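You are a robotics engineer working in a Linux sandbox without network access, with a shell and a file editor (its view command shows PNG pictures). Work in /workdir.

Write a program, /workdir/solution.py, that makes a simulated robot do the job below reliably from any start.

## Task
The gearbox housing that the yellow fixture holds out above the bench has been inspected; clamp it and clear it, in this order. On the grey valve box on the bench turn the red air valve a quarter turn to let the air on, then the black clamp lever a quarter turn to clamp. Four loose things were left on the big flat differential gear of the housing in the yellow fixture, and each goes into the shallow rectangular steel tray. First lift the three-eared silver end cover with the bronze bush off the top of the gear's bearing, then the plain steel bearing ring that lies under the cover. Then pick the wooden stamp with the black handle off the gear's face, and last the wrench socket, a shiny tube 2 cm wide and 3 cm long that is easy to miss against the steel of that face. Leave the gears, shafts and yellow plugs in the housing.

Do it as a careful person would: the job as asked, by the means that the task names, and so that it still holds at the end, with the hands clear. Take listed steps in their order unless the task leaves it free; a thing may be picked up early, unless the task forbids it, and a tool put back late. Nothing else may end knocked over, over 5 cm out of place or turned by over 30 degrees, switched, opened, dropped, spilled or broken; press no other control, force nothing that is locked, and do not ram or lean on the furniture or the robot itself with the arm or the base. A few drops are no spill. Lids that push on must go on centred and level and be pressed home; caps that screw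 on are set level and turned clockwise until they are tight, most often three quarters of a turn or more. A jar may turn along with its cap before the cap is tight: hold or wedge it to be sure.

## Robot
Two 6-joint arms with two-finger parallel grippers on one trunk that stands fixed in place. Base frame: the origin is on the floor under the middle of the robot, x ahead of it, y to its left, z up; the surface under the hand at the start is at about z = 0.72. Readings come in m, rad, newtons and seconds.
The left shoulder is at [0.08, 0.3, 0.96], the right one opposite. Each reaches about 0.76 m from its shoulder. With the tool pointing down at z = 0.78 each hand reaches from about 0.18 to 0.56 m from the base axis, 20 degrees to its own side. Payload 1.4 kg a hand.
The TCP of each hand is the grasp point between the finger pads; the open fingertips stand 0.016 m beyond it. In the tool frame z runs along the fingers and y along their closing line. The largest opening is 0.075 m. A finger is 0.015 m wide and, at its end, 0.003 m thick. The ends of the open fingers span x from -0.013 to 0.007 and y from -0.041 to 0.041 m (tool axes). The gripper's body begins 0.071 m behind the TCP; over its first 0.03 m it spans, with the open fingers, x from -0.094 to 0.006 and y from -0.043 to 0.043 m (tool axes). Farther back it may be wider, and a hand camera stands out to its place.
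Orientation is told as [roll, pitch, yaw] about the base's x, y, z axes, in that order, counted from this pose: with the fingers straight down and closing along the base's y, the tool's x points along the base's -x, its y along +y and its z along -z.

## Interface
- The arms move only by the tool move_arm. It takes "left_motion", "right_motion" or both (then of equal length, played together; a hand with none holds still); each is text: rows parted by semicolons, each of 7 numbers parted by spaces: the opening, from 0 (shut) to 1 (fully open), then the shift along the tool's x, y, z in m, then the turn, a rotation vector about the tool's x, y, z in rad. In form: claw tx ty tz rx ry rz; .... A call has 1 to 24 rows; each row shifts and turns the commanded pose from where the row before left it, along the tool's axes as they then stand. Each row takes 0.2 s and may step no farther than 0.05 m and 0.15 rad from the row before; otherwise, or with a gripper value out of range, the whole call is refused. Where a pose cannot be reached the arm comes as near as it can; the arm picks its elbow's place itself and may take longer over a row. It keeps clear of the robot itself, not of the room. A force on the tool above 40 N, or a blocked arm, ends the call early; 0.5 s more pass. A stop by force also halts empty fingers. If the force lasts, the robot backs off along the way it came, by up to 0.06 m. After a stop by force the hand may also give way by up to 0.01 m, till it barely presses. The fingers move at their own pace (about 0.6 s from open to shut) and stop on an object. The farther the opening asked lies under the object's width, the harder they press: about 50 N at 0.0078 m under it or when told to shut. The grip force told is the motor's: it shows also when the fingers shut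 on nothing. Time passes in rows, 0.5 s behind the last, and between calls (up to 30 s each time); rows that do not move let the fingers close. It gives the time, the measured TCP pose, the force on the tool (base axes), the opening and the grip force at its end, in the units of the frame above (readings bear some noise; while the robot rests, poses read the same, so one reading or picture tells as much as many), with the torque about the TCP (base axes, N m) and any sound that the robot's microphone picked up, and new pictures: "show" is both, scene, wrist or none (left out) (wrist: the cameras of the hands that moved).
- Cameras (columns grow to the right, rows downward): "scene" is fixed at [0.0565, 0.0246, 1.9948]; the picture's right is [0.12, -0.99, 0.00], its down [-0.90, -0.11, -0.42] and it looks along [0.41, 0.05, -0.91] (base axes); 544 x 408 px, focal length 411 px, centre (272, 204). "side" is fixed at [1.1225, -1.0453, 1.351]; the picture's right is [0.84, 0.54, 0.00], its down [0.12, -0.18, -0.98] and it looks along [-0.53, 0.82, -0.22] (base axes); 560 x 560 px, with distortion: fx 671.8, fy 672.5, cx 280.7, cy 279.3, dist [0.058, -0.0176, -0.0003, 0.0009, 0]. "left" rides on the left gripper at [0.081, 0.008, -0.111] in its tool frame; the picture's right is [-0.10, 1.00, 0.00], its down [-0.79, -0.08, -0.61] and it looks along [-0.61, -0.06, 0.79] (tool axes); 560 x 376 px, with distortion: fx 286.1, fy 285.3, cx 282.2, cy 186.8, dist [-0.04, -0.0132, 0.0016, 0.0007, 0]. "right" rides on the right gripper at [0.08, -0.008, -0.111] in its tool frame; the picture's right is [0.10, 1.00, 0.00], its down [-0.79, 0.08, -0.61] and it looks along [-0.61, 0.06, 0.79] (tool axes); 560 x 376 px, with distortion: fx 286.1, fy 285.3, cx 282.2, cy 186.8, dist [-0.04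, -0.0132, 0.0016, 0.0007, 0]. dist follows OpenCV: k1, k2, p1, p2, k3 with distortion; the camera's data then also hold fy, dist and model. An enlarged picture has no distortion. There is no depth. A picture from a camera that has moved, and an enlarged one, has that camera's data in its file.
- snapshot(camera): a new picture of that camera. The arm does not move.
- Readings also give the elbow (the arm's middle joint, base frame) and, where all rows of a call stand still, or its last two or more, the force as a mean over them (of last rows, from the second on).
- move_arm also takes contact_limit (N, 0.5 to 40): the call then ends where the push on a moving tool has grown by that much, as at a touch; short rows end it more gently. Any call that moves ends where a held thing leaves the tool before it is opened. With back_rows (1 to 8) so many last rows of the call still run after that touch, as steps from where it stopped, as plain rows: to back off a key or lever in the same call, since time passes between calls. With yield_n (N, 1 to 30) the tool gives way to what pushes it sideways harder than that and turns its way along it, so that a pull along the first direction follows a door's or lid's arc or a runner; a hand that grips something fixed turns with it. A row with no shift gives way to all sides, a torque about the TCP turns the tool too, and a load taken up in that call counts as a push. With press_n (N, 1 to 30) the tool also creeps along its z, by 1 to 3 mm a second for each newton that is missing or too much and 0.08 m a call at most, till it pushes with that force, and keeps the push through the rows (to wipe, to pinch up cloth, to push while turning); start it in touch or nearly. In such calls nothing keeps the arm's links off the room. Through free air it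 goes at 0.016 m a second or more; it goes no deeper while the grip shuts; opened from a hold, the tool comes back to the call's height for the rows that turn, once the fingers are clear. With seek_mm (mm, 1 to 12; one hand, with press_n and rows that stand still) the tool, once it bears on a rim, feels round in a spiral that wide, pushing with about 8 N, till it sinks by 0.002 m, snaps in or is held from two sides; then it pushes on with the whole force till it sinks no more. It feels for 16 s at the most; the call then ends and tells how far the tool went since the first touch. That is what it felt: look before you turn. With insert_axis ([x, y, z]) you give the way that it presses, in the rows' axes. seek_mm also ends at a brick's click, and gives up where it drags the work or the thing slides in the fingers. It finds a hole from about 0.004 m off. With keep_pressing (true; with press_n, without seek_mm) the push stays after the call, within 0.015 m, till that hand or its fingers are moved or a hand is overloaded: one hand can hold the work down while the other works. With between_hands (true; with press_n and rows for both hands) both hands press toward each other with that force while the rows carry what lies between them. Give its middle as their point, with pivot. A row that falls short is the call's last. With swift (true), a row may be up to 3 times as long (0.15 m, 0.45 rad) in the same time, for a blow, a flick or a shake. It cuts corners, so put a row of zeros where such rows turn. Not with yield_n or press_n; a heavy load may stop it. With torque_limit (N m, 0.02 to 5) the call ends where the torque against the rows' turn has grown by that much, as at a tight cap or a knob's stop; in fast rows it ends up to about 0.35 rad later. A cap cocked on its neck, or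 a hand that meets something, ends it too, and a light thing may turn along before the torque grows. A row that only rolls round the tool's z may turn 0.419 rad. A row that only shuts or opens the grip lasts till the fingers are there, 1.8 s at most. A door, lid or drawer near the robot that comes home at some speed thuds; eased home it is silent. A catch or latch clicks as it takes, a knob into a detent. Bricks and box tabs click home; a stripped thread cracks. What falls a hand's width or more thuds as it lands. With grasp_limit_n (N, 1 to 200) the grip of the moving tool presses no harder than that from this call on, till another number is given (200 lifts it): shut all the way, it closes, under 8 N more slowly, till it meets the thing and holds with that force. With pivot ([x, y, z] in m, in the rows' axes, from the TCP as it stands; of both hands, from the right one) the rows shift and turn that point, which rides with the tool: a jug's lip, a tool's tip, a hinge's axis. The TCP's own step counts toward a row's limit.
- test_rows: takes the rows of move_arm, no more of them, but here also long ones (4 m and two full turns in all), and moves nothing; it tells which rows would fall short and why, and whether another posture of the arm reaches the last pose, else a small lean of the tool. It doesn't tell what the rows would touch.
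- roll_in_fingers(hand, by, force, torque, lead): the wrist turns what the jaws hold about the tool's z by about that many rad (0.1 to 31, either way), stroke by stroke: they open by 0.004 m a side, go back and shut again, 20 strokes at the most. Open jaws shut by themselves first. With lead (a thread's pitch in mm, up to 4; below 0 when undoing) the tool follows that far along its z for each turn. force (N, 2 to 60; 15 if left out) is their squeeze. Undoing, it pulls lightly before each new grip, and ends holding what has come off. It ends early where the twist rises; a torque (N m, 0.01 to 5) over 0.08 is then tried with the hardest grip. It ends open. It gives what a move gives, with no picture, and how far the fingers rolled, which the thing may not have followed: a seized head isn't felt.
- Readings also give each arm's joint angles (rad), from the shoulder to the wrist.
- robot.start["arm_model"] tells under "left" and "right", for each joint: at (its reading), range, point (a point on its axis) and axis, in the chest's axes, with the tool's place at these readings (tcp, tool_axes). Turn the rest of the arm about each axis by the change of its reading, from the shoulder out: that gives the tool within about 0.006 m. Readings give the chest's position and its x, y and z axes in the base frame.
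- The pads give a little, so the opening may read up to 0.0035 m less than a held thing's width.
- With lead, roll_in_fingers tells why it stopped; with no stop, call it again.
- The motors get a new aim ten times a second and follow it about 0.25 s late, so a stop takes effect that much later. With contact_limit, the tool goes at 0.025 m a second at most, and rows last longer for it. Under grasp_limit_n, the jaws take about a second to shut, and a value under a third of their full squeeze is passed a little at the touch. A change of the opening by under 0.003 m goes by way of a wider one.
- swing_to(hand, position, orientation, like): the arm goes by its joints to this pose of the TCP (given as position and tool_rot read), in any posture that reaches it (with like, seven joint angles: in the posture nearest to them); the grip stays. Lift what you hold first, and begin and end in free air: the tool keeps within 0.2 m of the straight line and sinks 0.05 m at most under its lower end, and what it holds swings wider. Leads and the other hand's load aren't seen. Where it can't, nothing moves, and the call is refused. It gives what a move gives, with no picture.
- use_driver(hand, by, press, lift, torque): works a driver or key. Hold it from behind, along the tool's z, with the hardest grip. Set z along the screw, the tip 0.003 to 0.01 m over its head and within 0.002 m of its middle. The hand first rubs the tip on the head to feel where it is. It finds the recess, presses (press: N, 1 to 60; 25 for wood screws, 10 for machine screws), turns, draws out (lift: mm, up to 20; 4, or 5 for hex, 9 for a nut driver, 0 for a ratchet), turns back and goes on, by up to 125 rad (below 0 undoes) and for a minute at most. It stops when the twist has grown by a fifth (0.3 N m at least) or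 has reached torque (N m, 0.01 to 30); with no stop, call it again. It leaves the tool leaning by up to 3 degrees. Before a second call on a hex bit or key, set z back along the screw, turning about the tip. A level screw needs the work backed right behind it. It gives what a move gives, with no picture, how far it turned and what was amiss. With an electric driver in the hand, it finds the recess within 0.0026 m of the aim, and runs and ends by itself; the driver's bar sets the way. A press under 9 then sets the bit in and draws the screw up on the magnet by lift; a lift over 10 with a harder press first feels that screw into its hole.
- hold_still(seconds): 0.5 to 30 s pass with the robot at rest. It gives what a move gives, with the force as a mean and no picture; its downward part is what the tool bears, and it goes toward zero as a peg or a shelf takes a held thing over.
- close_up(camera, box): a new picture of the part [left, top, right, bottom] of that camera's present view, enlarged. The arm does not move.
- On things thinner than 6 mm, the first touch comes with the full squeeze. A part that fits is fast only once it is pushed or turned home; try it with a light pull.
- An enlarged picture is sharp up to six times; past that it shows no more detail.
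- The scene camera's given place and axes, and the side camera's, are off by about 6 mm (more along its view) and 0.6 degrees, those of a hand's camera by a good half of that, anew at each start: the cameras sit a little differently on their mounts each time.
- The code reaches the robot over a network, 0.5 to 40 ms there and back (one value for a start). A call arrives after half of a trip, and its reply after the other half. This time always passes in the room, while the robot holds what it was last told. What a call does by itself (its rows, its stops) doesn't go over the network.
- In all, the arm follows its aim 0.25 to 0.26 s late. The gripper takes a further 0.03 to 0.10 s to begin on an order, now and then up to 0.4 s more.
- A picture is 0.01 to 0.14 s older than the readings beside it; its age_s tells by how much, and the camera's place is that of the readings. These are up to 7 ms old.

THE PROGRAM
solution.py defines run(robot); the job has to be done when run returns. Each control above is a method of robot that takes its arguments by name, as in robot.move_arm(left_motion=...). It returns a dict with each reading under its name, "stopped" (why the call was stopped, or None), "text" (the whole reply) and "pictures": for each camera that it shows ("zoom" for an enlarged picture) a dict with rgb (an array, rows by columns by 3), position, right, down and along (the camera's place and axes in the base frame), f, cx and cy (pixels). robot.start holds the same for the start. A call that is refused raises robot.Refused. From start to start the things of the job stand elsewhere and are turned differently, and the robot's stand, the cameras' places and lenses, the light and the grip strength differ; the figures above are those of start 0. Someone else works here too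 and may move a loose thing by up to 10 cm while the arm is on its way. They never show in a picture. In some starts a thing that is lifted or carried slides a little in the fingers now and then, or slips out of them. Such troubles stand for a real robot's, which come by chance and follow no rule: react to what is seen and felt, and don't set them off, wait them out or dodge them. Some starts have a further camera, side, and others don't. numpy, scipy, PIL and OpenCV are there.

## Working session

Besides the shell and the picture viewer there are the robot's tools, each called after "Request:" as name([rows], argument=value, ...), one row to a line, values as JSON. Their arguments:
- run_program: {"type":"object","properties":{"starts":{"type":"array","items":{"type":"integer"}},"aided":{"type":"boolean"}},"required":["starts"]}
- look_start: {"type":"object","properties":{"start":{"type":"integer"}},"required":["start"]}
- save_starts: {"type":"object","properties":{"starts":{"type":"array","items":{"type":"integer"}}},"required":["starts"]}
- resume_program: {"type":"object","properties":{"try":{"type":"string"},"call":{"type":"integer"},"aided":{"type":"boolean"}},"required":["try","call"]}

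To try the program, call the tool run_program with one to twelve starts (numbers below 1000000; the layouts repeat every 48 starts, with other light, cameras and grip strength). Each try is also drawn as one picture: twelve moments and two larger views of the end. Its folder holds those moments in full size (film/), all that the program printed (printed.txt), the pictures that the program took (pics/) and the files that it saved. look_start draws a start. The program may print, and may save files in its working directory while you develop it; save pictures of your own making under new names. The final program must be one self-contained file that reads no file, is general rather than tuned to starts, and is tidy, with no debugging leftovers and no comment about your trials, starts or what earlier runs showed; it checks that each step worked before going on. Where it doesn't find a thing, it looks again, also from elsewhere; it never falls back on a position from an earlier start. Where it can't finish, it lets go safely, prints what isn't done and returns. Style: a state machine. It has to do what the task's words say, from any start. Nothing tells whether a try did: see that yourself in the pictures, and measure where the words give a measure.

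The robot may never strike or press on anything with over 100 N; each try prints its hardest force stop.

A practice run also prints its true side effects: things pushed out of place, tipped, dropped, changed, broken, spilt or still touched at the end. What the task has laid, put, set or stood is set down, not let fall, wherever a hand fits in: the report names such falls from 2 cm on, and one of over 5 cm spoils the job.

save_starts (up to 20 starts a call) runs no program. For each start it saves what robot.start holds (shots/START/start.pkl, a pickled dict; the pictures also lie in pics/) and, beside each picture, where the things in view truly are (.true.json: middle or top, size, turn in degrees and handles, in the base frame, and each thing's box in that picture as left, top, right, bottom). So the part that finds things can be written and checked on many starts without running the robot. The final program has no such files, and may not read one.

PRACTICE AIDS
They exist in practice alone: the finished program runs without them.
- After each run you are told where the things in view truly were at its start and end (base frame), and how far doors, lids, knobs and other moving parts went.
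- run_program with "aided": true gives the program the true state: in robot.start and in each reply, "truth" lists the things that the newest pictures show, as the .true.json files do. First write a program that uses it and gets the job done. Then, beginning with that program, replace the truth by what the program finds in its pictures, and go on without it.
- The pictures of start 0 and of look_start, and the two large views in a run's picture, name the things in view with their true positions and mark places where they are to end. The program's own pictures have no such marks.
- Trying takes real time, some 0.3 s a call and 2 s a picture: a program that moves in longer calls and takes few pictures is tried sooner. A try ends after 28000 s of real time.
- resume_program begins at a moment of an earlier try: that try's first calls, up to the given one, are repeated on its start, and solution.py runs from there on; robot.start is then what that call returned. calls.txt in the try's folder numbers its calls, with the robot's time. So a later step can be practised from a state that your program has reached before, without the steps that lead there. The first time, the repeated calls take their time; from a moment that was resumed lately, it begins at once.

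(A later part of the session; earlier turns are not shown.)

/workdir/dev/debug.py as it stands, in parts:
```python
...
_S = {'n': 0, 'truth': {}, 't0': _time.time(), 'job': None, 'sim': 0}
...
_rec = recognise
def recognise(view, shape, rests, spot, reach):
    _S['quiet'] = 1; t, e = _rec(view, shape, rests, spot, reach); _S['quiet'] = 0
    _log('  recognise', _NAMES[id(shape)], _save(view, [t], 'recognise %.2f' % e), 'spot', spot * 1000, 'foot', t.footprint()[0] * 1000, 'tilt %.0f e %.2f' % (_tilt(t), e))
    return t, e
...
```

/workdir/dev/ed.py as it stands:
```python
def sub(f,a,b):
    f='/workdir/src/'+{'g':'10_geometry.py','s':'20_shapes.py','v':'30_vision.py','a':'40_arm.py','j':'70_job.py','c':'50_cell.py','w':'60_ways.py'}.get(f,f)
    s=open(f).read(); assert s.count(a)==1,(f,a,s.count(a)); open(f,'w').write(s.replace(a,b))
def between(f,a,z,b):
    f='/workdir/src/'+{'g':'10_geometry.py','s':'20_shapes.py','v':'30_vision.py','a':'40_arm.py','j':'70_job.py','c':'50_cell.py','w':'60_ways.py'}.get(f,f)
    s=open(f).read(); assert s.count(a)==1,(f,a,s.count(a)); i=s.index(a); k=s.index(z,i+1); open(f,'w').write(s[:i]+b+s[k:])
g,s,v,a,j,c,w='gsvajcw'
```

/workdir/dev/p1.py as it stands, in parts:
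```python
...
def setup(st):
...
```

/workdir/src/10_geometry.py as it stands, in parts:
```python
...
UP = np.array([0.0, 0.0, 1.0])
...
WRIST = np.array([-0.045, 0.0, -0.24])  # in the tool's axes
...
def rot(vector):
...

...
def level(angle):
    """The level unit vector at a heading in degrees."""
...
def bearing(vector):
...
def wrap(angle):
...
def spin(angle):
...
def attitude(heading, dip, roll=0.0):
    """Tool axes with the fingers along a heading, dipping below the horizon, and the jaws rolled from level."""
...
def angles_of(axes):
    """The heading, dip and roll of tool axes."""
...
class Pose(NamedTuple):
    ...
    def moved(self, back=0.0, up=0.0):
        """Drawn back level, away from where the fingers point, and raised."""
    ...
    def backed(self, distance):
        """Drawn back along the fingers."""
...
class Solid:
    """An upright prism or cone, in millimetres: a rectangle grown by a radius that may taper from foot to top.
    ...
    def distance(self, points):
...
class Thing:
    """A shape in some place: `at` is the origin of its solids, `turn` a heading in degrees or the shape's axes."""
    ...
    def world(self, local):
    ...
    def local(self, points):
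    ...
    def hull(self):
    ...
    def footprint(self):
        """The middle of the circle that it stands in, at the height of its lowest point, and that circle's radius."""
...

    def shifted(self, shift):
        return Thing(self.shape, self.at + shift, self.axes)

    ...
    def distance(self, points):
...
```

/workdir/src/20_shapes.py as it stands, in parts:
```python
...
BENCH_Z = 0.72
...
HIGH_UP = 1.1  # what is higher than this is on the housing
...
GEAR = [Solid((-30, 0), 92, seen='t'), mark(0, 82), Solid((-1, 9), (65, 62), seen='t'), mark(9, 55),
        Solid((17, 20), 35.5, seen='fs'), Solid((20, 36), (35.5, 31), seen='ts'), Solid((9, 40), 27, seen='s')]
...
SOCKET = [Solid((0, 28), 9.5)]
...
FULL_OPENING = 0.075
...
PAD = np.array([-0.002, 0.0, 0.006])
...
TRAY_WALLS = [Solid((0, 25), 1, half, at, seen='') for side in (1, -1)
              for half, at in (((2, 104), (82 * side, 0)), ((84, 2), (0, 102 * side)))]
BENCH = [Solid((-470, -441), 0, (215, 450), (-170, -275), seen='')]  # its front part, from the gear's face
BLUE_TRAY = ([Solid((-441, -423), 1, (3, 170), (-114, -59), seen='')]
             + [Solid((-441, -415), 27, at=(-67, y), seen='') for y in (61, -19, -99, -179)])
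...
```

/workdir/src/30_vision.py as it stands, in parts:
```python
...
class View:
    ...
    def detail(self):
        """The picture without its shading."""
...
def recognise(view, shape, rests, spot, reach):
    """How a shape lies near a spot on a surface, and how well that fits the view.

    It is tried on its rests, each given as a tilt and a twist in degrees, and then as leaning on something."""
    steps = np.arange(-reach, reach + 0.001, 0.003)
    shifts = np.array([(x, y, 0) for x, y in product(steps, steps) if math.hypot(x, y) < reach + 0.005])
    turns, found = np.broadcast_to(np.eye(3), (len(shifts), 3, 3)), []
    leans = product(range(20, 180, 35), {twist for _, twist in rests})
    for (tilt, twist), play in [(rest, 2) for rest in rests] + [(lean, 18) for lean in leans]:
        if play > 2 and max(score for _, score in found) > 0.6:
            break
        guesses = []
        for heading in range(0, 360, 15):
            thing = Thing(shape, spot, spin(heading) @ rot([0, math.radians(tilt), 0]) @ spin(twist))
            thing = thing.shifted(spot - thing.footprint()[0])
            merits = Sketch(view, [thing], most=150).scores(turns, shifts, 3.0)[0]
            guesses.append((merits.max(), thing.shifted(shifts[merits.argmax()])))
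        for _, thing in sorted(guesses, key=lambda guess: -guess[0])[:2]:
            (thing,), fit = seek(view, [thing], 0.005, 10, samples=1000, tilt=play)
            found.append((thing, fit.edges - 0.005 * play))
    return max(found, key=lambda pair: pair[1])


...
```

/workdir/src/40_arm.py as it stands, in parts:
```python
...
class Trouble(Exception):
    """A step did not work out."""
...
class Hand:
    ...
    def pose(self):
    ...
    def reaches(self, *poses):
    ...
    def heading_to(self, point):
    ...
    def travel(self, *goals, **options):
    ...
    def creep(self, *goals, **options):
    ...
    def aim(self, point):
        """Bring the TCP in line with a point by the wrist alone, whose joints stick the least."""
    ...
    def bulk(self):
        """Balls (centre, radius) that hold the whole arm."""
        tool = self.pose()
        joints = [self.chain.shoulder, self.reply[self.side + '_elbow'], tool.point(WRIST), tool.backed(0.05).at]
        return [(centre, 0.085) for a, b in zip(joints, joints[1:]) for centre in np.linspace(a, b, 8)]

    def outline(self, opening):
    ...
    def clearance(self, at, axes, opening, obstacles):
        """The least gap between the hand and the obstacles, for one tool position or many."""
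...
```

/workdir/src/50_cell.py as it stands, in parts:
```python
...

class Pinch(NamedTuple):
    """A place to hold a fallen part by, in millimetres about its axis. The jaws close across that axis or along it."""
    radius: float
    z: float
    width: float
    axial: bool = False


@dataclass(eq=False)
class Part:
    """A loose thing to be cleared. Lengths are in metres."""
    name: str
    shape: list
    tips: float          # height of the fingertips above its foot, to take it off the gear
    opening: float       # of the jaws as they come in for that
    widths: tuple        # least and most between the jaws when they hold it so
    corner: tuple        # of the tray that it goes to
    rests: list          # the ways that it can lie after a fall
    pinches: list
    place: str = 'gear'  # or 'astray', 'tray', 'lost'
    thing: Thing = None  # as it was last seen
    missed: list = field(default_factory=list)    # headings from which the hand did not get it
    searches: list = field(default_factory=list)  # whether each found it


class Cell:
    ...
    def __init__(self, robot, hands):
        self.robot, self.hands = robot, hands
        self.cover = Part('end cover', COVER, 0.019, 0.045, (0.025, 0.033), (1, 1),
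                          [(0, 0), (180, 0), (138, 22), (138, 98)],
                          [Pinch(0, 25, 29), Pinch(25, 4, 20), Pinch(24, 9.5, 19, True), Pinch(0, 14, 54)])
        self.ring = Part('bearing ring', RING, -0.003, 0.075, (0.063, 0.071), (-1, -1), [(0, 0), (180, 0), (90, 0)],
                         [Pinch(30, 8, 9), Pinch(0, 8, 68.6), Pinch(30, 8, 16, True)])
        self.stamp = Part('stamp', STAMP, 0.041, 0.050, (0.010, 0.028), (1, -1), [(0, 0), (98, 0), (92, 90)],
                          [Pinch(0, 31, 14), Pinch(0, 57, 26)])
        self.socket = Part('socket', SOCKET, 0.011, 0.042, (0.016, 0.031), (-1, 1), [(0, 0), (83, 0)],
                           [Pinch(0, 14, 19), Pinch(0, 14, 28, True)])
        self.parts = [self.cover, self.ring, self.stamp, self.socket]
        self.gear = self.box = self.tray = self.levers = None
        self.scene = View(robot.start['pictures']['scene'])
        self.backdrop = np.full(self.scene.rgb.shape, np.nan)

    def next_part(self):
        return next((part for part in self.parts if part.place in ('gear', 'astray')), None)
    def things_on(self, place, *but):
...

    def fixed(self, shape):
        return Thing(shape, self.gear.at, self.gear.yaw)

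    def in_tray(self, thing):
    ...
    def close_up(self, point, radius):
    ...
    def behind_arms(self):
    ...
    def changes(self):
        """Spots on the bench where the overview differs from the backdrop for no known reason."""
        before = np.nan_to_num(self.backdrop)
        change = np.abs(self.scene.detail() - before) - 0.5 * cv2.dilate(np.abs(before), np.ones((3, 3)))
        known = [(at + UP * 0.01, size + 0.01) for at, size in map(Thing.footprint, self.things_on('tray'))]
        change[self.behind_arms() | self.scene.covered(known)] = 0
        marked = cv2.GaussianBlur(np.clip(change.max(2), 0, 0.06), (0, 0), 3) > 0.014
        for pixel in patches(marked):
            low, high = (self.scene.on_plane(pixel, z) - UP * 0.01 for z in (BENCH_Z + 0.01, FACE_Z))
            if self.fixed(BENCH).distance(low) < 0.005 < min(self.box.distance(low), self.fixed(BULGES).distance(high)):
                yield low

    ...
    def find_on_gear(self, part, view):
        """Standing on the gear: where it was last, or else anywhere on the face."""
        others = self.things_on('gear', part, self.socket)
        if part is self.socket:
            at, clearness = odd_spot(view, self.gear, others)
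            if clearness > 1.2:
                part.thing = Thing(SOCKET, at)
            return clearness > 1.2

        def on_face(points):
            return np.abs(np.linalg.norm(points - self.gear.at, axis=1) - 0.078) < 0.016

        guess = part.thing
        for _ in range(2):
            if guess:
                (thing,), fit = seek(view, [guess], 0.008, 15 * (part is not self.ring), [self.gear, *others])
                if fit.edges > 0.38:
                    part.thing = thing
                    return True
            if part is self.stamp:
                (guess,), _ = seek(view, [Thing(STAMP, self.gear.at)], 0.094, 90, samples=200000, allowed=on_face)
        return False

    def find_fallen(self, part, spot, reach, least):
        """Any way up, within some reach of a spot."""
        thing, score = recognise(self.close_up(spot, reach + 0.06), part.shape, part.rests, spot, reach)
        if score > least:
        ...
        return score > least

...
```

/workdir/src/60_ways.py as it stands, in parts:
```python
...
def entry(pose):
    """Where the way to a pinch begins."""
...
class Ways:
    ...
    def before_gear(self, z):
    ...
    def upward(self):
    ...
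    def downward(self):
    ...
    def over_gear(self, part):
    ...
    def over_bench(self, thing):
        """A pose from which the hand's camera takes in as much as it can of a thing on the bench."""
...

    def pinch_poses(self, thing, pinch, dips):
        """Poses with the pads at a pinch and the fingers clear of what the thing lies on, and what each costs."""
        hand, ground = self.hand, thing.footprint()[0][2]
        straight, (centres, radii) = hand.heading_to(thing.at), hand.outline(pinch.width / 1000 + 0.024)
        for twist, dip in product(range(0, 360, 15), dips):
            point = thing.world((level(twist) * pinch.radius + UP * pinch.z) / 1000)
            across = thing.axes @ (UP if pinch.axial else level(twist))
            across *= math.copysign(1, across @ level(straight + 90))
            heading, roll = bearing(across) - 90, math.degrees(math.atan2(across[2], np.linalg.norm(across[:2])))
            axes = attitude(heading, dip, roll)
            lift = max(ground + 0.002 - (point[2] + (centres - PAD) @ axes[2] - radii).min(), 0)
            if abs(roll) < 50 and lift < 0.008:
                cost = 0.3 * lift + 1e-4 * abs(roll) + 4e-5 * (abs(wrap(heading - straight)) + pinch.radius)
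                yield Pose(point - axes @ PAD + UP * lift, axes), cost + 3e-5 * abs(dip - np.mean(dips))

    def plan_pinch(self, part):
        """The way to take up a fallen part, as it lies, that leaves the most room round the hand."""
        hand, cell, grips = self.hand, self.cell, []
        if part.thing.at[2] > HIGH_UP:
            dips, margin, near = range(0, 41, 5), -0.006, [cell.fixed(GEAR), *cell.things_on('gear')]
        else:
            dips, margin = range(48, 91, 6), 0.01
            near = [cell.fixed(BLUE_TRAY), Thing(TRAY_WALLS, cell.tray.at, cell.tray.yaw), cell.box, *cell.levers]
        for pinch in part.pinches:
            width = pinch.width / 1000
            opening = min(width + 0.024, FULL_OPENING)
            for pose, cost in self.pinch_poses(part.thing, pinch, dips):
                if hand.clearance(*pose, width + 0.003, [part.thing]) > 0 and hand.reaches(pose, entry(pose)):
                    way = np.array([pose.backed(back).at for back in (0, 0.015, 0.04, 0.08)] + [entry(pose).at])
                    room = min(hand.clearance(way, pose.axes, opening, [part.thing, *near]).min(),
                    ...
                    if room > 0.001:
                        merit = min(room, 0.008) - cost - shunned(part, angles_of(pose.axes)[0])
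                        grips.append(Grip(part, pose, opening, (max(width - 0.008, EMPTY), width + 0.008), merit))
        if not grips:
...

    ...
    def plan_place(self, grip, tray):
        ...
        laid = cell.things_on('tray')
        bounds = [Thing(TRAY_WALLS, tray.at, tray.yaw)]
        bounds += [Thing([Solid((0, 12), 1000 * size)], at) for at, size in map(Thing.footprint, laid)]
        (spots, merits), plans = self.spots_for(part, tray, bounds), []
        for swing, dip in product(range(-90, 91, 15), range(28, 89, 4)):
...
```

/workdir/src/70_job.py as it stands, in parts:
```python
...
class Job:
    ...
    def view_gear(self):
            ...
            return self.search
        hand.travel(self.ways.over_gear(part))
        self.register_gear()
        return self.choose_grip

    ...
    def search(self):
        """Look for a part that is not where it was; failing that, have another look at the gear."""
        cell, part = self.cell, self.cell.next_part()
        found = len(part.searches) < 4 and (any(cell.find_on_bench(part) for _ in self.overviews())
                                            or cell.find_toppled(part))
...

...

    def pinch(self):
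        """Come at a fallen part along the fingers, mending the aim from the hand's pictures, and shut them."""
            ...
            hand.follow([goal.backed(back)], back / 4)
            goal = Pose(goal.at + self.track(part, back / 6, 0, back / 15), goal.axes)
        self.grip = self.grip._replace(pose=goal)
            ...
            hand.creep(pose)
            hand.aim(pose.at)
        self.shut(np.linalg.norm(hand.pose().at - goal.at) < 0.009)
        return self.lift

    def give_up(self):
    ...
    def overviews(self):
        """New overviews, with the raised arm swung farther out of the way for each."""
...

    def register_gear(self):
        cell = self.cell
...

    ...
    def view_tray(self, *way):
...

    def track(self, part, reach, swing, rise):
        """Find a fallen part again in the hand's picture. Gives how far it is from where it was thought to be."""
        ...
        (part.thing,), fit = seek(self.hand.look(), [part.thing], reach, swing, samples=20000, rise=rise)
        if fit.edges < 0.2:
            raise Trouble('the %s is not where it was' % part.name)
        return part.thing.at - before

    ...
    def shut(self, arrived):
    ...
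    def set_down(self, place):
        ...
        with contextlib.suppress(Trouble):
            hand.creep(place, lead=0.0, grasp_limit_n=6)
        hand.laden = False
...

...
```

```bash
cd /workdir; cat > dev/q1.py <<'E'
import re,glob,numpy as np,collections
D=collections.defaultdict(list)
for f in sorted(glob.glob('/workdir/runs/0[34][0-9]_*/log.txt')):
    if f.split('/')[3][:3]<'037': continue
    L=open(f).read().split('\n')
    for i,l in enumerate(L):
        if 'STATE check_laid' in l:
            name=l.split('check_laid ')[1].split(' real')[0]
            j=max(k for k in range(i-8,i) if 'jaws' in L[k])
            mv=[x for x in L[j-3:j] if ' move ' in x]
            z=[float(re.search(r'miss \[([^\]]*)',x)[1].split()[2]) for x in mv]
            tr=[x for x in L[i:i+5] if 'TRUTH' in x and name.split()[-1] in x]
            e=[x for x in L[i:i+8] if ' seek ' in x]
            D[name].append((z[-2:],re.search(r'tilt (\S+)',tr[0])[1] if tr else '?',re.search(r' e (\S+)',e[0])[1] if e else '?',f.split('/')[3]))
for n,v in D.items():
    print(n,len(v),'last miss z',np.round(np.percentile([x[0][-1] for x in v],[0,10,50,90,100]),1),'e',sorted(x[2] for x in v)[:8])
    print('   tilted',[(x[0],x[1],x[2],x[3]) for x in v if x[1] not in('0','?')])
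E
python dev/q1.py; for f in runs/04[0-3]*/log.txt; do awk -v f=$f '/STATE/{s=$0; on=($0~/view_astray|STATE pinch/)} on&&/ seek /{print f, substr($0,1,200)}' $f; done | sed 's/runs.//; s/.log.txt//' | awk '{print $1,$2,$5,$6,$7,$(NF-2)}' | tr '\n' ';' | cut -c1-5000
```

```text
end cover 17 last miss z [-14.  -12.7 -11.3  -6.3  -3.6] e ['0.32', '0.35', '0.36', '0.38', '0.40', '0.41', '0.42', '0.42']
   tilted []
bearing ring 19 last miss z [-11.4  -6.4  -1.5   0.7   1.3] e ['0.45', '0.54', '0.61', '0.68', '0.70', '0.77', '0.80', '0.82']
   tilted [([-0.3, 0.5], '180', '0.61', '042_start11'), ([1.4, -0.2], '180', '0.45', '042_start13'), ([-0.8, -1.5], '180', '0.54', '042_start36')]
stamp 19 last miss z [-14.9 -11.7  -6.5  -3.4  -3.1] e ['0.13', '0.20', '0.33', '0.35', '0.37', '0.38', '0.39', '0.45']
   tilted [([-13.1, -14.9], '30', '0.33', '041_start67'), ([-10.5, -12.3], '12', '0.37', '043_start163'), ([-0.4, -4.8], '64', '0.20', '043_start52'), ([-2.1, -3.4], '91', '0.38', '043_start52')]
socket 19 last miss z [-20.3 -11.3  -4.9  -1.2  -0.5] e ['0.18', '0.21', '0.21', '0.23', '0.23', '0.24', '0.25', '0.26']
   tilted [([-0.8, -5.8], '90', '0.18', '040_start116'), ([-1.4, -5.8], '90', '0.25', '040_start61'), ([1.7, -2.1], '90', '0.24', '041_start68')]
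041_start115 [460.9] stamp [65] at -0.00;041_start115 [496.2] stamp [70] at 0.07;041_start115 [531.9] stamp [75] at 0.10;041_start115 [564.9] stamp [80] at 0.08;042_start10 [ bearing end cover 0.53;042_start10 [101.1] end cover [22] 0.50;042_start10 [121.5] end cover [25] 0.54;042_start10 [142.3] end cover [28] 0.51;042_start10 [217.2] outer ring [46] 0.33;042_start10 [225.0] outer ring [47] 0.28;042_start10 [228.1] outer ring [48] 0.25;042_start10 [264.4] outer ring [51] 0.36;042_start10 [272.3] outer ring [52] 0.30;042_start10 [275.3] outer ring [53] 0.22;042_start10 [313.5] outer ring [56] 0.30;042_start10 [321.8] outer ring [57] 0.36;042_start10 [324.8] outer ring [58] 0.37;042_start10 [356.7] outer ring [61] 0.31;042_start10 [364.7] outer ring [62] 0.31;042_start10 [367.9] outer ring [63] 0.28;042_start11 [299.6] end cover [30] 0.29;042_start11 [606.0] end cover [46] 0.32;042_start11 [861.8] end cover [62] 0.32;042_start11 [1123.0] end cover [79] 0.29;042_start11 [1190.9] outer ring [97] 0.54;042_start11 [1198.8] outer ring [98] 0.46;042_start11 [1202.2] outer ring [99] 0.38;042_start13 [144.1] outer ring [31] 0.58;042_start13 [152.5] outer ring [32] 0.55;042_start13 [155.6] outer ring [33] 0.43;042_start14 [113.4] end cover [19] 0.12;042_start14 [149.5] end cover [22] 0.25;042_start14 [185.7] end cover [25] 0.22;042_start14 [223.3] end cover [28] 0.22;042_start17 [ bearing end cover 0.54;042_start17 [ bearing end cover 0.56;042_start17 [114.1] end cover [24] 0.56;042_start17 [133.8] end cover [27] 0.54;042_start17 [206.8] outer ring [45] 0.33;042_start17 [214.0] outer ring [46] 0.28;042_start17 [217.1] outer ring [47] 0.20;042_start17 [238.5] outer ring [50] 0.32;042_start17 [246.0] outer ring [51] 0.30;042_start17 [249.1] outer ring [52] 0.21;042_start17 [279.0] outer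 ring [55] 0.32;042_start17 [286.3] outer ring [56] 0.32;042_start17 [289.6] outer ring [57] 0.29;042_start17 [324.5] outer ring [60] 0.33;042_start17 [333.0] outer ring [61] 0.36;042_start17 [336.2] outer ring [62] 0.37;042_start17 [511.6] stamp [91] at 0.27;042_start17 [762.8] [127] at [458.9 0.40;042_start17 [769.7] [128] at [446.8 0.31;042_start17 [772.6] [129] at [448.8 0.26;042_start17 [801.0] [132] at [458.4 0.40;042_start17 [808.1] [133] at [456.1 0.26;042_start17 [810.9] [134] at [450.8 0.29;042_start17 [843.4] [137] at [447.6 0.35;042_start17 [850.9] [138] at [437.5 0.59;042_start17 [853.8] [139] at [433.4 0.54;042_start17 [881.0] [142] at [462.5 0.43;042_start17 [889.2] [143] at [460.2 0.30;042_start17 [892.1] [144] at [455.9 0.31;042_start36 [327.4] outer ring [44] 0.55;042_start36 [336.1] outer ring [45] 0.57;042_start36 [339.1] outer ring [46] 0.42;042_start36 [500.6] stamp [68] at 0.28;042_start36 [550.4] stamp [76] at 0.26;042_start36 [600.2] stamp [84] at 0.17;042_start36 [648.9] stamp [92] at 0.25;042_start36 [732.4] [111] at [438.1 0.46;042_start36 [740.0] [112] at [446.8 0.42;042_start36 [743.3] [113] at [450.3 0.35;043_start52 [150.0] end cover [27] 0.51;043_start52 [171.6] end cover [30] 0.51;043_start52 [193.5] end cover [33] 0.49;043_start52 [213.9] end cover [36] 0.48;043_start52 [444.6] stamp [77] at 0.51;043_start52 [452.3] stamp [78] at 0.56;043_start52 [455.4] stamp [79] at 0.59;
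```

```bash
cd /workdir/dev; export PYTHONPATH=.:$PYTHONPATH; cat > /tmp/edit1.py <<'E'
from ed import *
sub(g,'''    def shifted(self, shift):
        return Thing(''','''    def plinth(self, height):
        """A disc over its footprint, so many millimetres high."""
        at, size = self.footprint()
        return Thing([Solid((-20, height), 1000 * size)], at)

    def shifted(self, shift):
        return Thing(''')
between(v,'def recognise(','    turns, found =','''def recognise(view, shape, rests, spot, reach, others):
    """How a shape lies near a spot on a surface, beside other things, and how well that fits the view.

    It is tried on its rests, each given as a tilt and a twist in degrees, and then as leaning on something."""
    steps = np.arange(-reach, reach + 0.001, 0.003)
    shifts = np.array([(x, y, 0) for x, y in product(steps, steps) if math.hypot(x, y) < reach + 0.005])
    shifts = shifts[np.min([other.distance(spot + shifts + UP * 0.015) for other in others], axis=0) > 0.005]
    if not len(shifts):
        return None, 0.0
''')
sub(c,'''    thing: Thing = None  # as it was last seen
''','''    thing: Thing = None  # as it was last seen
    stood: Thing = None  # as it last stood on the gear
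''')
sub(c,'''        self.backdrop = np.full(self.scene.rgb.shape, np.nan)
''','''        self.backdrop = np.full(self.scene.rgb.shape, np.nan)
        self.ruled_out = []  # what was taken for a fallen part and was none, or could not be got at
''')
sub(c,'''    def fixed(self, shape):''','''    def lying_about(self):
        return [*self.things_on('tray'), *self.things_on('lost'), *self.ruled_out]

    def fixed(self, shape):''')
between(c,'''        before = np.nan_to_num(self.backdrop)''','''        change[self.behind_arms()''','''        before, now = np.nan_to_num(self.backdrop), self.scene.detail()
        change = np.minimum(np.abs(now - before), np.abs(now)) - 0.5 * cv2.dilate(np.abs(before), np.ones((3, 3)))
        known = [(thing.hull().mean(0), thing.footprint()[1] + 0.015) for thing in self.lying_about()]
''')
s_=open('/workdir/src/50_cell.py').read()
i=s_.index('    def find_fallen(')
s_=s_[:i]+'''    def find_fallen(self, part, spots):
        """Any way up, round the likeliest of some spots. Each has a reach, and a wide one holds more look-alikes."""
        others = [self.box, self.fixed(GEAR), *(thing.plinth(30) for thing in self.lying_about())]
        found, most = None, 0.37
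        for spot, reach in spots:
            thing, score = recognise(self.close_up(spot, reach + 0.06), part.shape, part.rests, spot, reach, others)
            if score - 0.8 * reach > most:
                found, most = thing, score - 0.8 * reach
            if most > 0.55:
                break
        if found:
            part.thing, part.place = found, 'tray' if self.in_tray(found) else 'astray'
        return found is not None
'''
open('/workdir/src/50_cell.py','w').write(s_)
sub(a,'''        joints = [self.chain.shoulder, self.reply[self.side + '_elbow'], tool.point(WRIST), tool.backed(0.05).at]
        return [(centre, 0.085) for a, b in zip(joints, joints[1:]) for centre in np.linspace(a, b, 8)]
''','''        joints = [self.chain.shoulder, self.reply[self.side + '_elbow'], tool.point(WRIST), tool.backed(0.04).at]
        balls = [(centre, 0.085) for a, b in zip(joints, joints[1:]) for centre in np.linspace(a, b, 8)]
        return [*balls, (tool.point(self.mount.at), 0.05)]
''')
between(w,'''    def pinch_poses(''','''    def plan_pinch(''','''    def pinch_poses(self, thing, pinch, dips):
        """Poses with the pads at a pinch and the fingers clear of what the thing lies on, and what each costs."""
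        hand, lifts = self.hand, np.arange(0, 0.009, 0.002)
        straight, ground = hand.heading_to(thing.at), Thing([Solid((-50, 2), 60)], thing.footprint()[0])
        for twist, dip in product(range(0, 360, 15), dips):
            point = thing.world((level(twist) * pinch.radius + UP * pinch.z) / 1000)
            across = thing.axes @ (UP if pinch.axial else level(twist))
            across *= math.copysign(1, across @ level(straight + 90))
            heading, roll = bearing(across) - 90, math.degrees(math.atan2(across[2], np.linalg.norm(across[:2])))
            axes = attitude(heading, dip, roll)
            places = point - axes @ PAD + UP * lifts[:, None]
            free = np.minimum(hand.clearance(places, axes, pinch.width / 1000 + 0.003, [thing, ground]),
                              hand.clearance(places, axes, pinch.opening(), [ground])) > 0
            if abs(roll) < 50 and free.any():
                cost = 1e-4 * abs(roll) + 4e-5 * (abs(wrap(heading - straight)) + pinch.radius)
                cost += 0.3 * lifts[free.argmax()] + 3e-5 * abs(dip - np.mean(dips))
                yield Pose(places[free.argmax()], axes), cost

''')
sub(w,'''            width = pinch.width / 1000
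            opening = min(width + 0.024, FULL_OPENING)
''','''            width, opening = pinch.width / 1000, pinch.opening()
''')
sub(w,'''                if hand.clearance(*pose, width + 0.003, [part.thing]) > 0 and hand.reaches(pose, entry(pose)):
''','''                if hand.reaches(pose, entry(pose)):
''')
sub(w,'''cell.box, *cell.levers]
        for pinch''','''cell.box, *cell.levers,
                    *cell.things_on('tray')]
        for pinch''')
sub(c,'''    axial: bool = False
''','''    axial: bool = False

    def opening(self):
        return min(self.width / 1000 + 0.024, FULL_OPENING)
''')
sub(w,'''        bounds = [Thing(TRAY_WALLS, tray.at, tray.yaw)]
        bounds += [Thing([Solid((0, 12), 1000 * size)], at) for at, size in map(Thing.footprint, laid)]
''','''        bounds = [Thing(TRAY_WALLS, tray.at, tray.yaw), *(thing.plinth(12) for thing in laid)]
''')
between(j,'''        found = len(part.searches) < 4''','''    def pinch(self):''','''        if len(part.searches) > 4:
            part.place = 'lost'
            return self.resume
        part.searches.append(cell.find_fallen(part, self.likely_spots(part)))
        if not part.searches[-1]:
            part.place, part.thing = ('lost', None) if part.searches.count(False) > 1 else ('gear', part.stood)
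        return self.view_astray if part.place == 'astray' else self.resume

    def view_astray(self):
        """Look at a fallen part from near, and decide how to pinch it."""
        hand, part = self.hand, self.cell.next_part()
        hand.claw, high = 1.0, part.thing.at[2] > HIGH_UP
        if high:
            hand.site = 'gear'
            hand.travel(*self.ways.upward())
            self.register_gear()
        else:
            self.view_tray(*self.ways.downward())
        try:
            hand.travel(self.ways.over_gear(part) if high else self.ways.over_bench(part.thing))
            self.track(part, 0.025, 8, 0.03 if high else 0.006, 0.33)
            self.grip = self.ways.plan_pinch(part)
        except Trouble:
            self.cell.ruled_out.append(part.thing)
            raise
        return self.pinch

''')
sub(j,"self.track(part, back / 6, 0, back / 15)","self.track(part, back / 6, 0, back / 15, 0.25)")
sub(j,'''            hand.aim(pose.at)
        self.shut(''','''            hand.aim(pose.at)
            if np.linalg.norm(hand.pose().at - pose.at) > 0.012:
                break
        self.shut(''')
sub(j,"def track(self, part, reach, swing, rise):","def track(self, part, reach, swing, rise, least):")
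sub(j,'''        if fit.edges < 0.2:
            raise Trouble('the %s is not where it was' % part.name)
        return''','''        if fit.edges < least:
            raise Trouble('the %s is not where it was' % part.name)
        return''')
sub(j,'''    def register_gear(self):''','''    def likely_spots(self, part):
        """Where a part may have got to, each with a reach. A lying socket is too like the gear to be told on it."""
        cell = self.cell
        for _ in self.overviews():
            if part.thing and part.thing.at[2] < HIGH_UP:
                yield np.r_[part.thing.at[:2], BENCH_Z], 0.045
            yield from ((spot, 0.027) for spot in islice(cell.changes(), 4))
        yield cell.tray.at, 0.09
        if part is not cell.socket:
            yield cell.gear.at, 0.09

    def register_gear(self):''')
sub(j,'''        hand.travel(self.ways.over_gear(part))
        self.register_gear()
        return self.choose_grip''','''        hand.travel(self.ways.over_gear(part))
        self.register_gear()
        return self.choose_grip''')
sub(c,'''                part.thing = Thing(SOCKET, at)
''','''                part.thing = part.stood = Thing(SOCKET, at)
''')
sub(c,'''                    part.thing = thing
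''','''                    part.thing = part.stood = thing
''')
sub(j,"hand.creep(place, lead=0.0, grasp_limit_n=6)","hand.creep(place.moved(up=-0.006), lead=0.0, grasp_limit_n=6)")
sub('../dev/debug.py','''def recognise(view, shape, rests, spot, reach):
    _S['quiet'] = 1; t, e = _rec(view, shape, rests, spot, reach); _S['quiet'] = 0
''','''def recognise(view, shape, rests, spot, reach, others):
    _S['quiet'] = 1; t, e = _rec(view, shape, rests, spot, reach, others); _S['quiet'] = 0
    if t is None: return t, e
''')
E
python /tmp/edit1.py; cat > p4.py <<'E'
from p1 import *
import sys
# coverage of the bench: which fallen parts can be looked at and pinched
st=int(sys.argv[1]); cell,hand,w=setup(st); hand.site='tray'
rng=np.random.default_rng(0); col=w.before_gear(1.27).at; print('layout',st,hand.side,'column',col,'tray',cell.tray.at)
bench=cell.fixed(BENCH); res=collections.defaultdict(list)
for k in range(int(sys.argv[2])):
  for part in cell.parts:
    for tilt,twist in part.rests:
      while True:
        p=np.r_[col[:2]+rng.normal(0,0.09,2),BENCH_Z]
        if bench.distance(p+np.array([[.03,0,-.005],[-.03,0,-.005],[0,.03,-.005],[0,-.03,-.005]])).max()<0 and min(cell.fixed(BLUE_TRAY).distance(p+UP*.005),cell.box.distance(p+UP*.01),Thing(TRAY_WALLS,cell.tray.at,cell.tray.yaw).distance(p+UP*.01))>0.04: break
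      t=Thing(part.shape,p,spin(rng.uniform(0,360))@rot([0,math.radians(tilt),0])@spin(twist)); part.thing=t.shifted(p-t.footprint()[0]); part.place='astray'
      t0=time.time()
      try: w.over_bench(part.thing); ob='ok'
      except Trouble: ob='NOLOOK'
      try: gr=w.plan_pinch(part); d='%s local %s open %.0f merit %.1f'%(np.round(angles_of(gr.pose.axes)),np.round(part.thing.local(gr.pose.point(PAD))*1000),gr.opening*1000,gr.merit*1000)
      except Trouble: d='NOROOM'
      print(part.name,(tilt,twist),np.round(p[:2]*1000),'yaw %.0f'%part.thing.yaw,ob,d,'%.0fs'%(time.time()-t0),flush=True); part.place='lost'
E
(timeout 550 python p4.py 4 2 > /tmp/p4a.txt &  timeout 550 python p4.py 0 2 > /tmp/p4b.txt; wait); cat /tmp/p4a.txt /tmp/p4b.txt
```

```text
layout 4 left column [0.447  0.2995 1.27  ] tray [ 0.426 -0.122  0.72 ]
end cover (0, 0) [458. 288.] yaw 15 ok [15. 78.  0.] local [ 0.  0. 22.] open 75 merit 0.6 6s
end cover (180, 0) [456. 251.] yaw 149 ok [-31.  84.   0.] local [ -0. -25.  -4.] open 44 merit -1.0 1s
end cover (138, 22) [384. 186.] yaw 85 ok NOROOM 2s
end cover (138, 98) [451.  90.] yaw 96 ok NOROOM 2s
bearing ring (0, 0) [335. 234.] yaw -49 ok [-34.  66.   0.] local [-8. 29. 16.] open 33 merit 3.5 4s
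bearing ring (180, 0) [419. 337.] yaw -28 ok [ 2. 78.  0.] local [-15. -26.   2.] open 33 merit 4.6 5s
bearing ring (90, 0) [435. 422.] yaw -119 ok [-29.  66.   0.] local [15. 26.  8.] open 40 merit 4.8 4s
stamp (0, 0) [479. 381.] yaw 138 ok [18. 66.  0.] local [ 0.  0. 57.] open 50 merit 7.6 5s
stamp (98, 0) [380. 217.] yaw 67 ok [67. 66.  0.] local [-0.  0. 57.] open 50 merit 4.8 2s
stamp (92, 90) [467. 209.] yaw -130 ok [-40.  90.   0.] local [-0.  0. 57.] open 50 merit 6.4 2s
socket (0, 0) [433. 348.] yaw -171 ok [ 9. 78. -0.] local [ 0.  0. 14.] open 43 merit 7.7 3s
socket (83, 0) [479. 241.] yaw -40 ok [-40.  66.   0.] local [-4. -0. 14.] open 43 merit 5.4 3s
end cover (0, 0) [518. 434.] yaw -154 ok [26. 78.  0.] local [ 0.  0. 22.] open 75 merit 0.9 7s
end cover (180, 0) [517. 323.] yaw 140 ok NOROOM 1s
end cover (138, 22) [479. 191.] yaw 107 ok NOROOM 2s
end cover (138, 98) [506. 184.] yaw 138 ok NOROOM 2s
bearing ring (0, 0) [486. 362.] yaw 83 ok [ 8. 66.  0.] local [29.  8. 16.] open 33 merit 4.3 4s
bearing ring (180, 0) [387. 260.] yaw -109 ok [-4. 78.  0.] local [29. -8.  2.] open 33 merit 4.6 5s
bearing ring (90, 0) [477. 276.] yaw 72 ok [-18.  66.   0.] local [15. 26.  8.] open 40 merit 6.2 3s
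stamp (0, 0) [509. 390.] yaw -16 ok [14. 60.  0.] local [ 0.  0. 57.] open 50 merit 7.7 5s
stamp (98, 0) [387. 384.] yaw 93 ok [93. 66.  0.] local [-0.  0. 57.] open 50 merit 5.0 1s
stamp (92, 90) [390. 265.] yaw -6 ok [84. 90.  0.] local [-0.  0. 57.] open 50 merit 4.0 2s
socket (0, 0) [332. 356.] yaw 41 ok [11. 84.  0.] local [ 0.  0. 14.] open 43 merit 7.5 3s
socket (83, 0) [381. 322.] yaw -10 ok [-10.  90.   0.] local [-2.  0. 14.] open 43 merit 6.2 4s
layout 0 left column [0.398  0.2704 1.27  ] tray [ 0.365 -0.03   0.72 ]
end cover (0, 0) [409. 258.] yaw 15 ok [15. 72.  0.] local [ 0.  0. 22.] open 75 merit 0.2 5s
end cover (180, 0) [407. 222.] yaw 149 ok [-31.  84.   0.] local [ -0. -25.  -4.] open 44 merit -0.8 1s
end cover (138, 22) [335. 157.] yaw 85 ok NOROOM 2s
end cover (138, 98) [378. 158.] yaw 147 ok [-27.  66. -48.] local [-21.  12.  10.] open 43 merit -4.6 2s
bearing ring (0, 0) [349. 242.] yaw 108 ok [-12.  72.   0.] local [ 26. -15.  16.] open 33 merit 4.3 4s
bearing ring (180, 0) [430. 352.] yaw -42 ok [ 3. 78.  0.] local [-21. -21.   2.] open 33 merit 4.5 5s
bearing ring (90, 0) [331. 187.] yaw -113 ok [-23.  72.   0.] local [15. 26.  8.] open 40 merit 6.7 4s
stamp (0, 0) [418. 180.] yaw 140 ok [-25.  66.   0.] local [ 0.  0. 57.] open 50 merit 7.7 5s
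stamp (98, 0) [384. 319.] yaw 9 ok [ 9. 72.  0.] local [-0.  0. 57.] open 50 merit 7.7 1s
stamp (92, 90) [430. 212.] yaw 50 ok [-40.  48.  -0.] local [ 0.  2. 57.] open 50 merit 5.7 1s
socket (0, 0) [422. 242.] yaw 82 ok [-8. 66.  0.] local [ 0.  0. 16.] open 43 merit 7.3 3s
socket (83, 0) [289. 270.] yaw 21 ok [-69.  84.   7.] local [-6. -0. 15.] open 52 merit 2.7 3s
end cover (0, 0) [282. 306.] yaw 162 ok [42. 90.  0.] local [ 0.  0. 20.] open 75 merit -0.6 6s
end cover (180, 0) [461. 164.] yaw -161 ok [-41.  84.   0.] local [ 22. -13.  -4.] open 44 merit -1.0 2s
end cover (138, 22) [359. 165.] yaw -176 ok [-57.  48. -48.] local [-21. -12.  10.] open 43 merit -6.1 2s
end cover (138, 98) [353. 300.] yaw -34 ok [-28.  84.  48.] local [24.  0.  9.] open 43 merit -6.1 2s
bearing ring (0, 0) [403. 332.] yaw 159 ok [ 9. 66.  0.] local [-15.  26.  16.] open 33 merit 4.2 4s
bearing ring (180, 0) [279. 211.] yaw -14 ok [-29.  90.   0.] local [  8. -29.   2.] open 33 merit 4.2 5s
bearing ring (90, 0) [415. 213.] yaw 149 ok [59. 66.  0.] local [15. 26.  8.] open 40 merit 3.7 3s
stamp (0, 0) [300. 155.] yaw -24 ok [-39.  78.   0.] local [ 0.  0. 57.] open 50 merit 7.5 4s
stamp (98, 0) [450. 387.] yaw 154 ok [-26.  66.   0.] local [-0. -0. 57.] open 50 merit 6.2 1s
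stamp (92, 90) [332. 293.] yaw 80 ok [-10.  90.   0.] local [ 0.  0. 57.] open 50 merit 7.0 1s
socket (0, 0) [412. 218.] yaw 173 ok [-7. 66.  0.] local [ 0.  0. 16.] open 43 merit 7.0 2s
socket (83, 0) [301. 349.] yaw -25 ok [-25.  90.   0.] local [-2.  0. 14.] open 43 merit 5.2 2s
```

```bash
cd /workdir; for f in runs/0*/log.txt; do awk -v f=$f '/heard.*thud|DROP|left the tool/{on=1} on&&/TRUTH/&&!/valve|lever|tray/{print f, $0; on=0}' $f; done | sed 's/runs.//; s/.log.txt//' | cut -c1-130; ls exp; grep -l "thud" runs/*/*.txt | cut -d/ -f2 | sort -u | tr '\n' ' '
```

```text
020_start0 [180.5]     TRUTH bearing outer ring [ 188. -279.    8.] -167.0 [0.0, 0.016]
034_start4 [232.9]     TRUTH bearing outer ring [  41. 1026.   17.] 148.0 [0.003, 0.032]
038_start107 [125.1]     TRUTH bearing end cover [441. 302. 741.] -29.0 [0.731, 0.751]
038_start61 [244.7]     TRUTH bearing outer ring [373. 289. 949.] -40.0 [0.928, 0.971]
039_start12 [ 51.5]     TRUTH bearing end cover [352. 285. 730.] -111.0 [0.72, 0.74]
039_start12 [ 97.7]     TRUTH bearing outer ring [390. 266. 744.] -42.0 [0.715, 0.772]
039_start12 [155.4]     TRUTH bearing outer ring [396. 264. 739.] -42.0 [0.717, 0.761]
039_start12 [197.9]     TRUTH bearing outer ring [399. 263. 739.] -44.0 [0.717, 0.76]
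039_start18 [ 54.6]     TRUTH bearing end cover [369. 192. 745.] -173.0 [0.701, 0.79]
039_start18 [100.3]     TRUTH bearing outer ring [401. 272. 728.] -169.0 [0.72, 0.736]
039_start18 [150.9]     TRUTH inspection stamp [ 262. 1009.  633.] -101.0 [0.619, 0.646]
039_start18 [198.6]     TRUTH socket [310. 335. 730.] 128.0 [0.712, 0.748]
039_start28 [ 49.2]     TRUTH bearing end cover [169. 617. 641.] 143.0 [0.631, 0.651]
039_start30 [ 53.9]     TRUTH bearing end cover [285. 288. 730.] -100.0 [0.72, 0.74]
039_start30 [103.9]     TRUTH bearing end cover [277. 287. 730.] -106.0 [0.72, 0.74]
039_start30 [149.1]     TRUTH inspection stamp [454. 324. 733.] -83.0 [0.719, 0.746]
039_start30 [202.6]     TRUTH socket [368. 300. 730.] -140.0 [0.712, 0.748]
039_start33 [ 50.0]     TRUTH bearing end cover [395. 292. 730.] 31.0 [0.72, 0.74]
039_start33 [145.4]     TRUTH bearing outer ring [435. 270. 743.] -80.0 [0.713, 0.772]
039_start33 [195.8]     TRUTH bearing outer ring [437. 267. 739.] -83.0 [0.715, 0.763]
039_start33 [239.7]     TRUTH socket [592. 272. 734.] 136.0 [0.719, 0.75]
039_start5 [ 50.7]     TRUTH bearing end cover [416. 266. 745.] -2.0 [0.701, 0.789]
039_start5 [ 99.5]     TRUTH bearing outer ring [ 619.  273. 1200.] -95.0 [1.165, 1.235]
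039_start9 [ 54.1]     TRUTH bearing end cover [413. 303. 730.] -94.0 [0.72, 0.74]
039_start9 [109.2]     TRUTH bearing end cover [418. 304. 730.] -95.0 [0.72, 0.74]
039_start9 [156.3]     TRUTH inspection stamp [182. 531.  13.] 84.0 [-0.001, 0.026]
039_start9 [201.9]     TRUTH socket [117.  64. 150.] 82.0 [0.135, 0.166]
040_start131 [246.1]     TRUTH inspection stamp [-197.  268.   20.] -21.0 tilt 105 [-0.013, 0.053]
042_start10 [ 62.9]     TRUTH bearing end cover [362. 261. 730.] -80.0 tilt 0 [0.72, 0.74]
042_start10 [203.0]     TRUTH bearing outer ring [ 991. 1520.    8.] -44.0 tilt 0 [0.0, 0.016]
042_start11 [ 56.8]     TRUTH bearing end cover [-45. 841. 645.] -54.0 tilt 138 [0.601, 0.689]
042_start11 [1178.0]     TRUTH bearing outer ring [446. 322. 728.] -87.0 tilt 180 [0.72, 0.736]
042_start11 [1375.7]     TRUTH socket [356. 283. 730.] -49.0 tilt 90 [0.72, 0.741]
042_start13 [133.8]     TRUTH bearing outer ring [351. 307. 728.] -159.0 tilt 180 [0.72, 0.736]
042_start13 [241.5]     TRUTH inspection stamp [ 94. 416.  20.] 40.0 tilt 105 [-0.013, 0.053]
042_start14 [ 55.8]     TRUTH bearing end cover [407. 292. 730.] -97.0 tilt 0 [0.72, 0.74]
042_start17 [ 57.3]     TRUTH bearing end cover [365. 285. 730.] -149.0 tilt 0 [0.72, 0.74]
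042_start17 [192.7]     TRUTH bearing outer ring [ 616.  284. 1197.] -95.0 tilt 35 [1.166, 1.229]
042_start17 [409.3]     TRUTH inspection stamp [-1030.  -253.    13.] -150.0 tilt 91 [-0.001, 0.026]
042_start17 [752.0]     TRUTH bearing outer ring [ 617.  283. 1198.] -95.0 tilt 36 [1.166, 1.229]
042_start36 [ 61.3]     TRUTH bearing end cover [-453. 1173.   25.] 16.0 tilt 140 [-0.019, 0.07]
042_start36 [312.4]     TRUTH bearing outer ring [344. 274. 728.] -78.0 tilt 180 [0.72, 0.736]
042_start36 [436.9]     TRUTH inspection stamp [-372.  358.   13.] -60.0 tilt 91 [-0.001, 0.026]
042_start36 [718.4]     TRUTH socket [440. 300. 734.] -60.0 tilt 0 [0.72, 0.748]
043_start52 [135.7]     TRUTH bearing end cover [373. 262. 730.] -122.0 tilt 0 [0.72, 0.74]
consts8.py
e_drop.py
e_elbow.py
e_joint.py
e_joint2.py
e_probe.py
hook_data.py
020_start0 034_start4 036_start4 038_start107 039_start12 039_start18 039_start28 039_start30 039_start33 039_start5 039_start9 040_start131 042_start10 042_start11 042_start13 042_start14 042_start17 042_start36 043_start52 
```

```bash
cd /workdir/dev; export PYTHONPATH=.:$PYTHONPATH; cat > /tmp/edit2.py <<'E'
from ed import *
between(c,'class Pinch(','    def opening','''class Pinch(NamedTuple):
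    """A place to hold a fallen part by, in millimetres about its axis, which recurs every so many degrees."""
    radius: float
    z: float
    width: float
    closing: tuple = (1, 0, 0)  # the line of the jaws: outward, round the axis, along it
    every: int = 15

''')
sub(c,'''[Pinch(0, 25, 29), Pinch(25, 4, 20), Pinch(24, 9.5, 19, True), Pinch(0, 14, 54)])''','''[Pinch(0, 25, 29), Pinch(0, 14, 54), Pinch(25, 4, 20), Pinch(24, 9.5, 19, (0, 0, 1)),
                           Pinch(41, 4, 18, (0, 1, 0), 120)])''')
sub(c,"[Pinch(30, 8, 9), Pinch(0, 8, 68.6), Pinch(30, 8, 16, True)]","[Pinch(30, 8, 9), Pinch(30, 8, 16, (0, 0, 1)), Pinch(0, 8, 68.6)]")
sub(c,"Pinch(0, 14, 28, True)","Pinch(0, 14, 28, (0, 0, 1))")
sub(c,"[Pinch(0, 31, 14), Pinch(0, 57, 26)]","[Pinch(0, 57, 26), Pinch(0, 31, 14)]")
sub(w,"product(range(0, 360, 15), dips)","product(range(0, 360, pinch.every), dips)")
sub(w,"across = thing.axes @ (UP if pinch.axial else level(twist))","across = thing.axes @ spin(twist) @ pinch.closing")
sub(w,"Solid((-50, 2), 60)","Solid((-50, 1), 60)")
sub(w,"[ground])) > 0\n","[ground])) > -0.001\n")
sub(w,"np.arange(0, 0.009, 0.002)","np.arange(0, 0.0085, 0.001)")
sub(w,"4e-5 * (abs(wrap(heading - straight)) + pinch.radius)","4e-5 * abs(wrap(heading - straight))")
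sub(w,"for back in (0, 0.015, 0.04, 0.08)]","for back in (0.005, 0.015, 0.04, 0.08)]")
sub(w,"for pinch in part.pinches:","for rank, pinch in enumerate(part.pinches):")
sub(w,"merit = min(room, 0.008) - cost - shunned","merit = min(room, 0.008) - cost - 0.002 * rank - shunned")
E
python /tmp/edit2.py; sed -i 's/  for part in cell.parts:/  for part in [cell.parts[int(i)] for i in sys.argv[3]]:/' p4.py
(timeout 550 python p4.py 4 4 0 > /tmp/p4a.txt &  timeout 550 python p4.py 19 2 0123 > /tmp/p4b.txt; wait); cat /tmp/p4a.txt /tmp/p4b.txt
```

```text
layout 4 left column [0.447  0.2995 1.27  ] tray [ 0.426 -0.122  0.72 ]
end cover (0, 0) [458. 288.] yaw 15 ok [-0. 72.  0.] local [ 0.  0. 31.] open 53 merit 2.8 6s
end cover (180, 0) [456. 251.] yaw 149 ok [-1. 78.  0.] local [12. 22. -1.] open 44 merit 0.3 3s
end cover (138, 22) [384. 186.] yaw 85 ok [-36.  54. -24.] local [-20.  36.   4.] open 42 merit -7.3 2s
end cover (138, 98) [451.  90.] yaw 96 ok [-18.  54.  24.] local [-20.  36.   4.] open 42 merit -7.1 2s
end cover (0, 0) [335. 234.] yaw -49 ok [-19.  84.   0.] local [ 0.  0. 30.] open 53 merit 2.9 6s
end cover (180, 0) [419. 337.] yaw -28 ok [ 2. 78.  0.] local [12. 22. -1.] open 44 merit 0.4 3s
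end cover (138, 22) [435. 422.] yaw 33 ok [ 18.  84. -32.] local [  9. -20.   0.] open 44 merit -7.0 3s
end cover (138, 98) [479. 381.] yaw -138 ok [ 48.  66. -48.] local [12. 21.  9.] open 43 merit -8.0 3s
end cover (0, 0) [380. 217.] yaw -113 ok [-8. 84.  0.] local [ 0.  0. 30.] open 53 merit 2.8 6s
end cover (180, 0) [467. 209.] yaw -40 ok [-10.  78.   0.] local [12. 22. -1.] open 44 merit 0.4 3s
end cover (138, 22) [433. 348.] yaw -19 ok [39. 48. 24.] local [-23.  37.   1.] open 42 merit -6.2 3s
end cover (138, 98) [479. 241.] yaw 44 ok [-70.  54.  24.] local [-20.  36.   4.] open 42 merit -9.1 2s
end cover (0, 0) [518. 434.] yaw -154 ok [11. 72.  0.] local [ 0.  0. 31.] open 53 merit 2.6 6s
end cover (180, 0) [517. 323.] yaw 140 ok [-40.  72.   0.] local [41.  0. -0.] open 42 merit -5.5 3s
end cover (138, 22) [479. 191.] yaw 107 ok [-14.  48. -24.] local [-21.  36.   4.] open 42 merit -7.2 2s
end cover (138, 98) [506. 184.] yaw 138 ok [24. 54. 24.] local [-20.  36.   4.] open 42 merit -8.2 3s
layout 19 right column [ 0.4241 -0.3087  1.27  ] tray [ 0.247 -0.301  0.72 ]
end cover (0, 0) [ 361. -423.] yaw -66 ok [-21.  84.   0.] local [ 0.  0. 30.] open 53 merit 3.0 6s
end cover (180, 0) [ 456. -227.] yaw -42 ok [18. 78.  0.] local [-22. -12.  -1.] open 44 merit 0.3 4s
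end cover (138, 22) [ 357. -392.] yaw 38 ok [ 23.  90. -32.] local [ 10. -21.   1.] open 44 merit -7.6 3s
end cover (138, 98) [ 405. -323.] yaw -16 ok [ 50.  48. -24.] local [-20.  38.   1.] open 42 merit -6.8 3s
bearing ring (0, 0) [ 443. -277.] yaw 175 ok [10. 78.  0.] local [  8. -29.  12.] open 33 merit 6.4 5s
bearing ring (180, 0) [ 412. -238.] yaw -51 ok [ 9. 78.  0.] local [26. 15.  4.] open 33 merit 6.4 5s
bearing ring (90, 0) [ 555. -132.] yaw 30 ok [ 30.  72. -15.] local [ 0. -0.  8.] open 75 merit -2.8 5s
stamp (0, 0) [ 460. -270.] yaw -73 ok [ 2. 66.  0.] local [ 0.  0. 57.] open 50 merit 7.7 5s
stamp (98, 0) [ 481. -507.] yaw 46 ok [46. 66.  0.] local [-0.  0. 57.] open 50 merit 5.2 2s
stamp (92, 90) [ 486. -218.] yaw 74 ok [-16.  60.   0.] local [-0.  0. 57.] open 50 merit 6.5 2s
socket (0, 0) [ 428. -129.] yaw -169 ok [26. 66.  0.] local [ 0.  0. 14.] open 43 merit 7.8 3s
socket (83, 0) [ 326. -424.] yaw -24 ok [-24.  90.   0.] local [-0.  0. 14.] open 43 merit 7.3 3s
end cover (0, 0) [ 476. -192.] yaw -26 ok [ 4. 72.  0.] local [ 0.  0. 31.] open 53 merit 2.3 7s
end cover (180, 0) [ 371. -429.] yaw -96 ok [-21.  78.   0.] local [-24.  -6.  -1.] open 44 merit 0.5 3s
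end cover (138, 22) [ 469. -220.] yaw -113 ok [  6.  66. -48.] local [-18.  17.   9.] open 43 merit -6.8 3s
end cover (138, 98) [ 442. -246.] yaw 108 ok [-6. 54. 24.] local [-21.  36.   4.] open 42 merit -7.3 2s
bearing ring (0, 0) [ 500. -204.] yaw -12 ok [18. 66.  0.] local [-15.  26.  13.] open 33 merit 6.3 5s
bearing ring (180, 0) [ 355. -437.] yaw 31 ok [-29.  78.   0.] local [ 26. -15.   4.] open 33 merit 6.3 5s
bearing ring (90, 0) [ 373. -401.] yaw -158 ok [-68.  66.   0.] local [21. 21.  8.] open 40 merit 3.8 5s
stamp (0, 0) [ 448. -276.] yaw -65 ok [10. 66.  0.] local [ 0.  0. 57.] open 50 merit 7.8 6s
stamp (98, 0) [ 423. -215.] yaw -47 ok [-47.  66.   0.] local [-0.  0. 57.] open 50 merit 5.6 2s
stamp (92, 90) [ 290. -282.] yaw -133 ok [-43.  84. -15.] local [ 0.  5. 57.] open 50 merit 2.7 2s
socket (0, 0) [ 432. -443.] yaw -2 ok [-17.  66.   0.] local [ 0.  0. 14.] open 43 merit 7.8 3s
socket (83, 0) [ 507. -213.] yaw -43 ok [-43.  60.   0.] local [-2.  0. 14.] open 43 merit 4.8 3s
```

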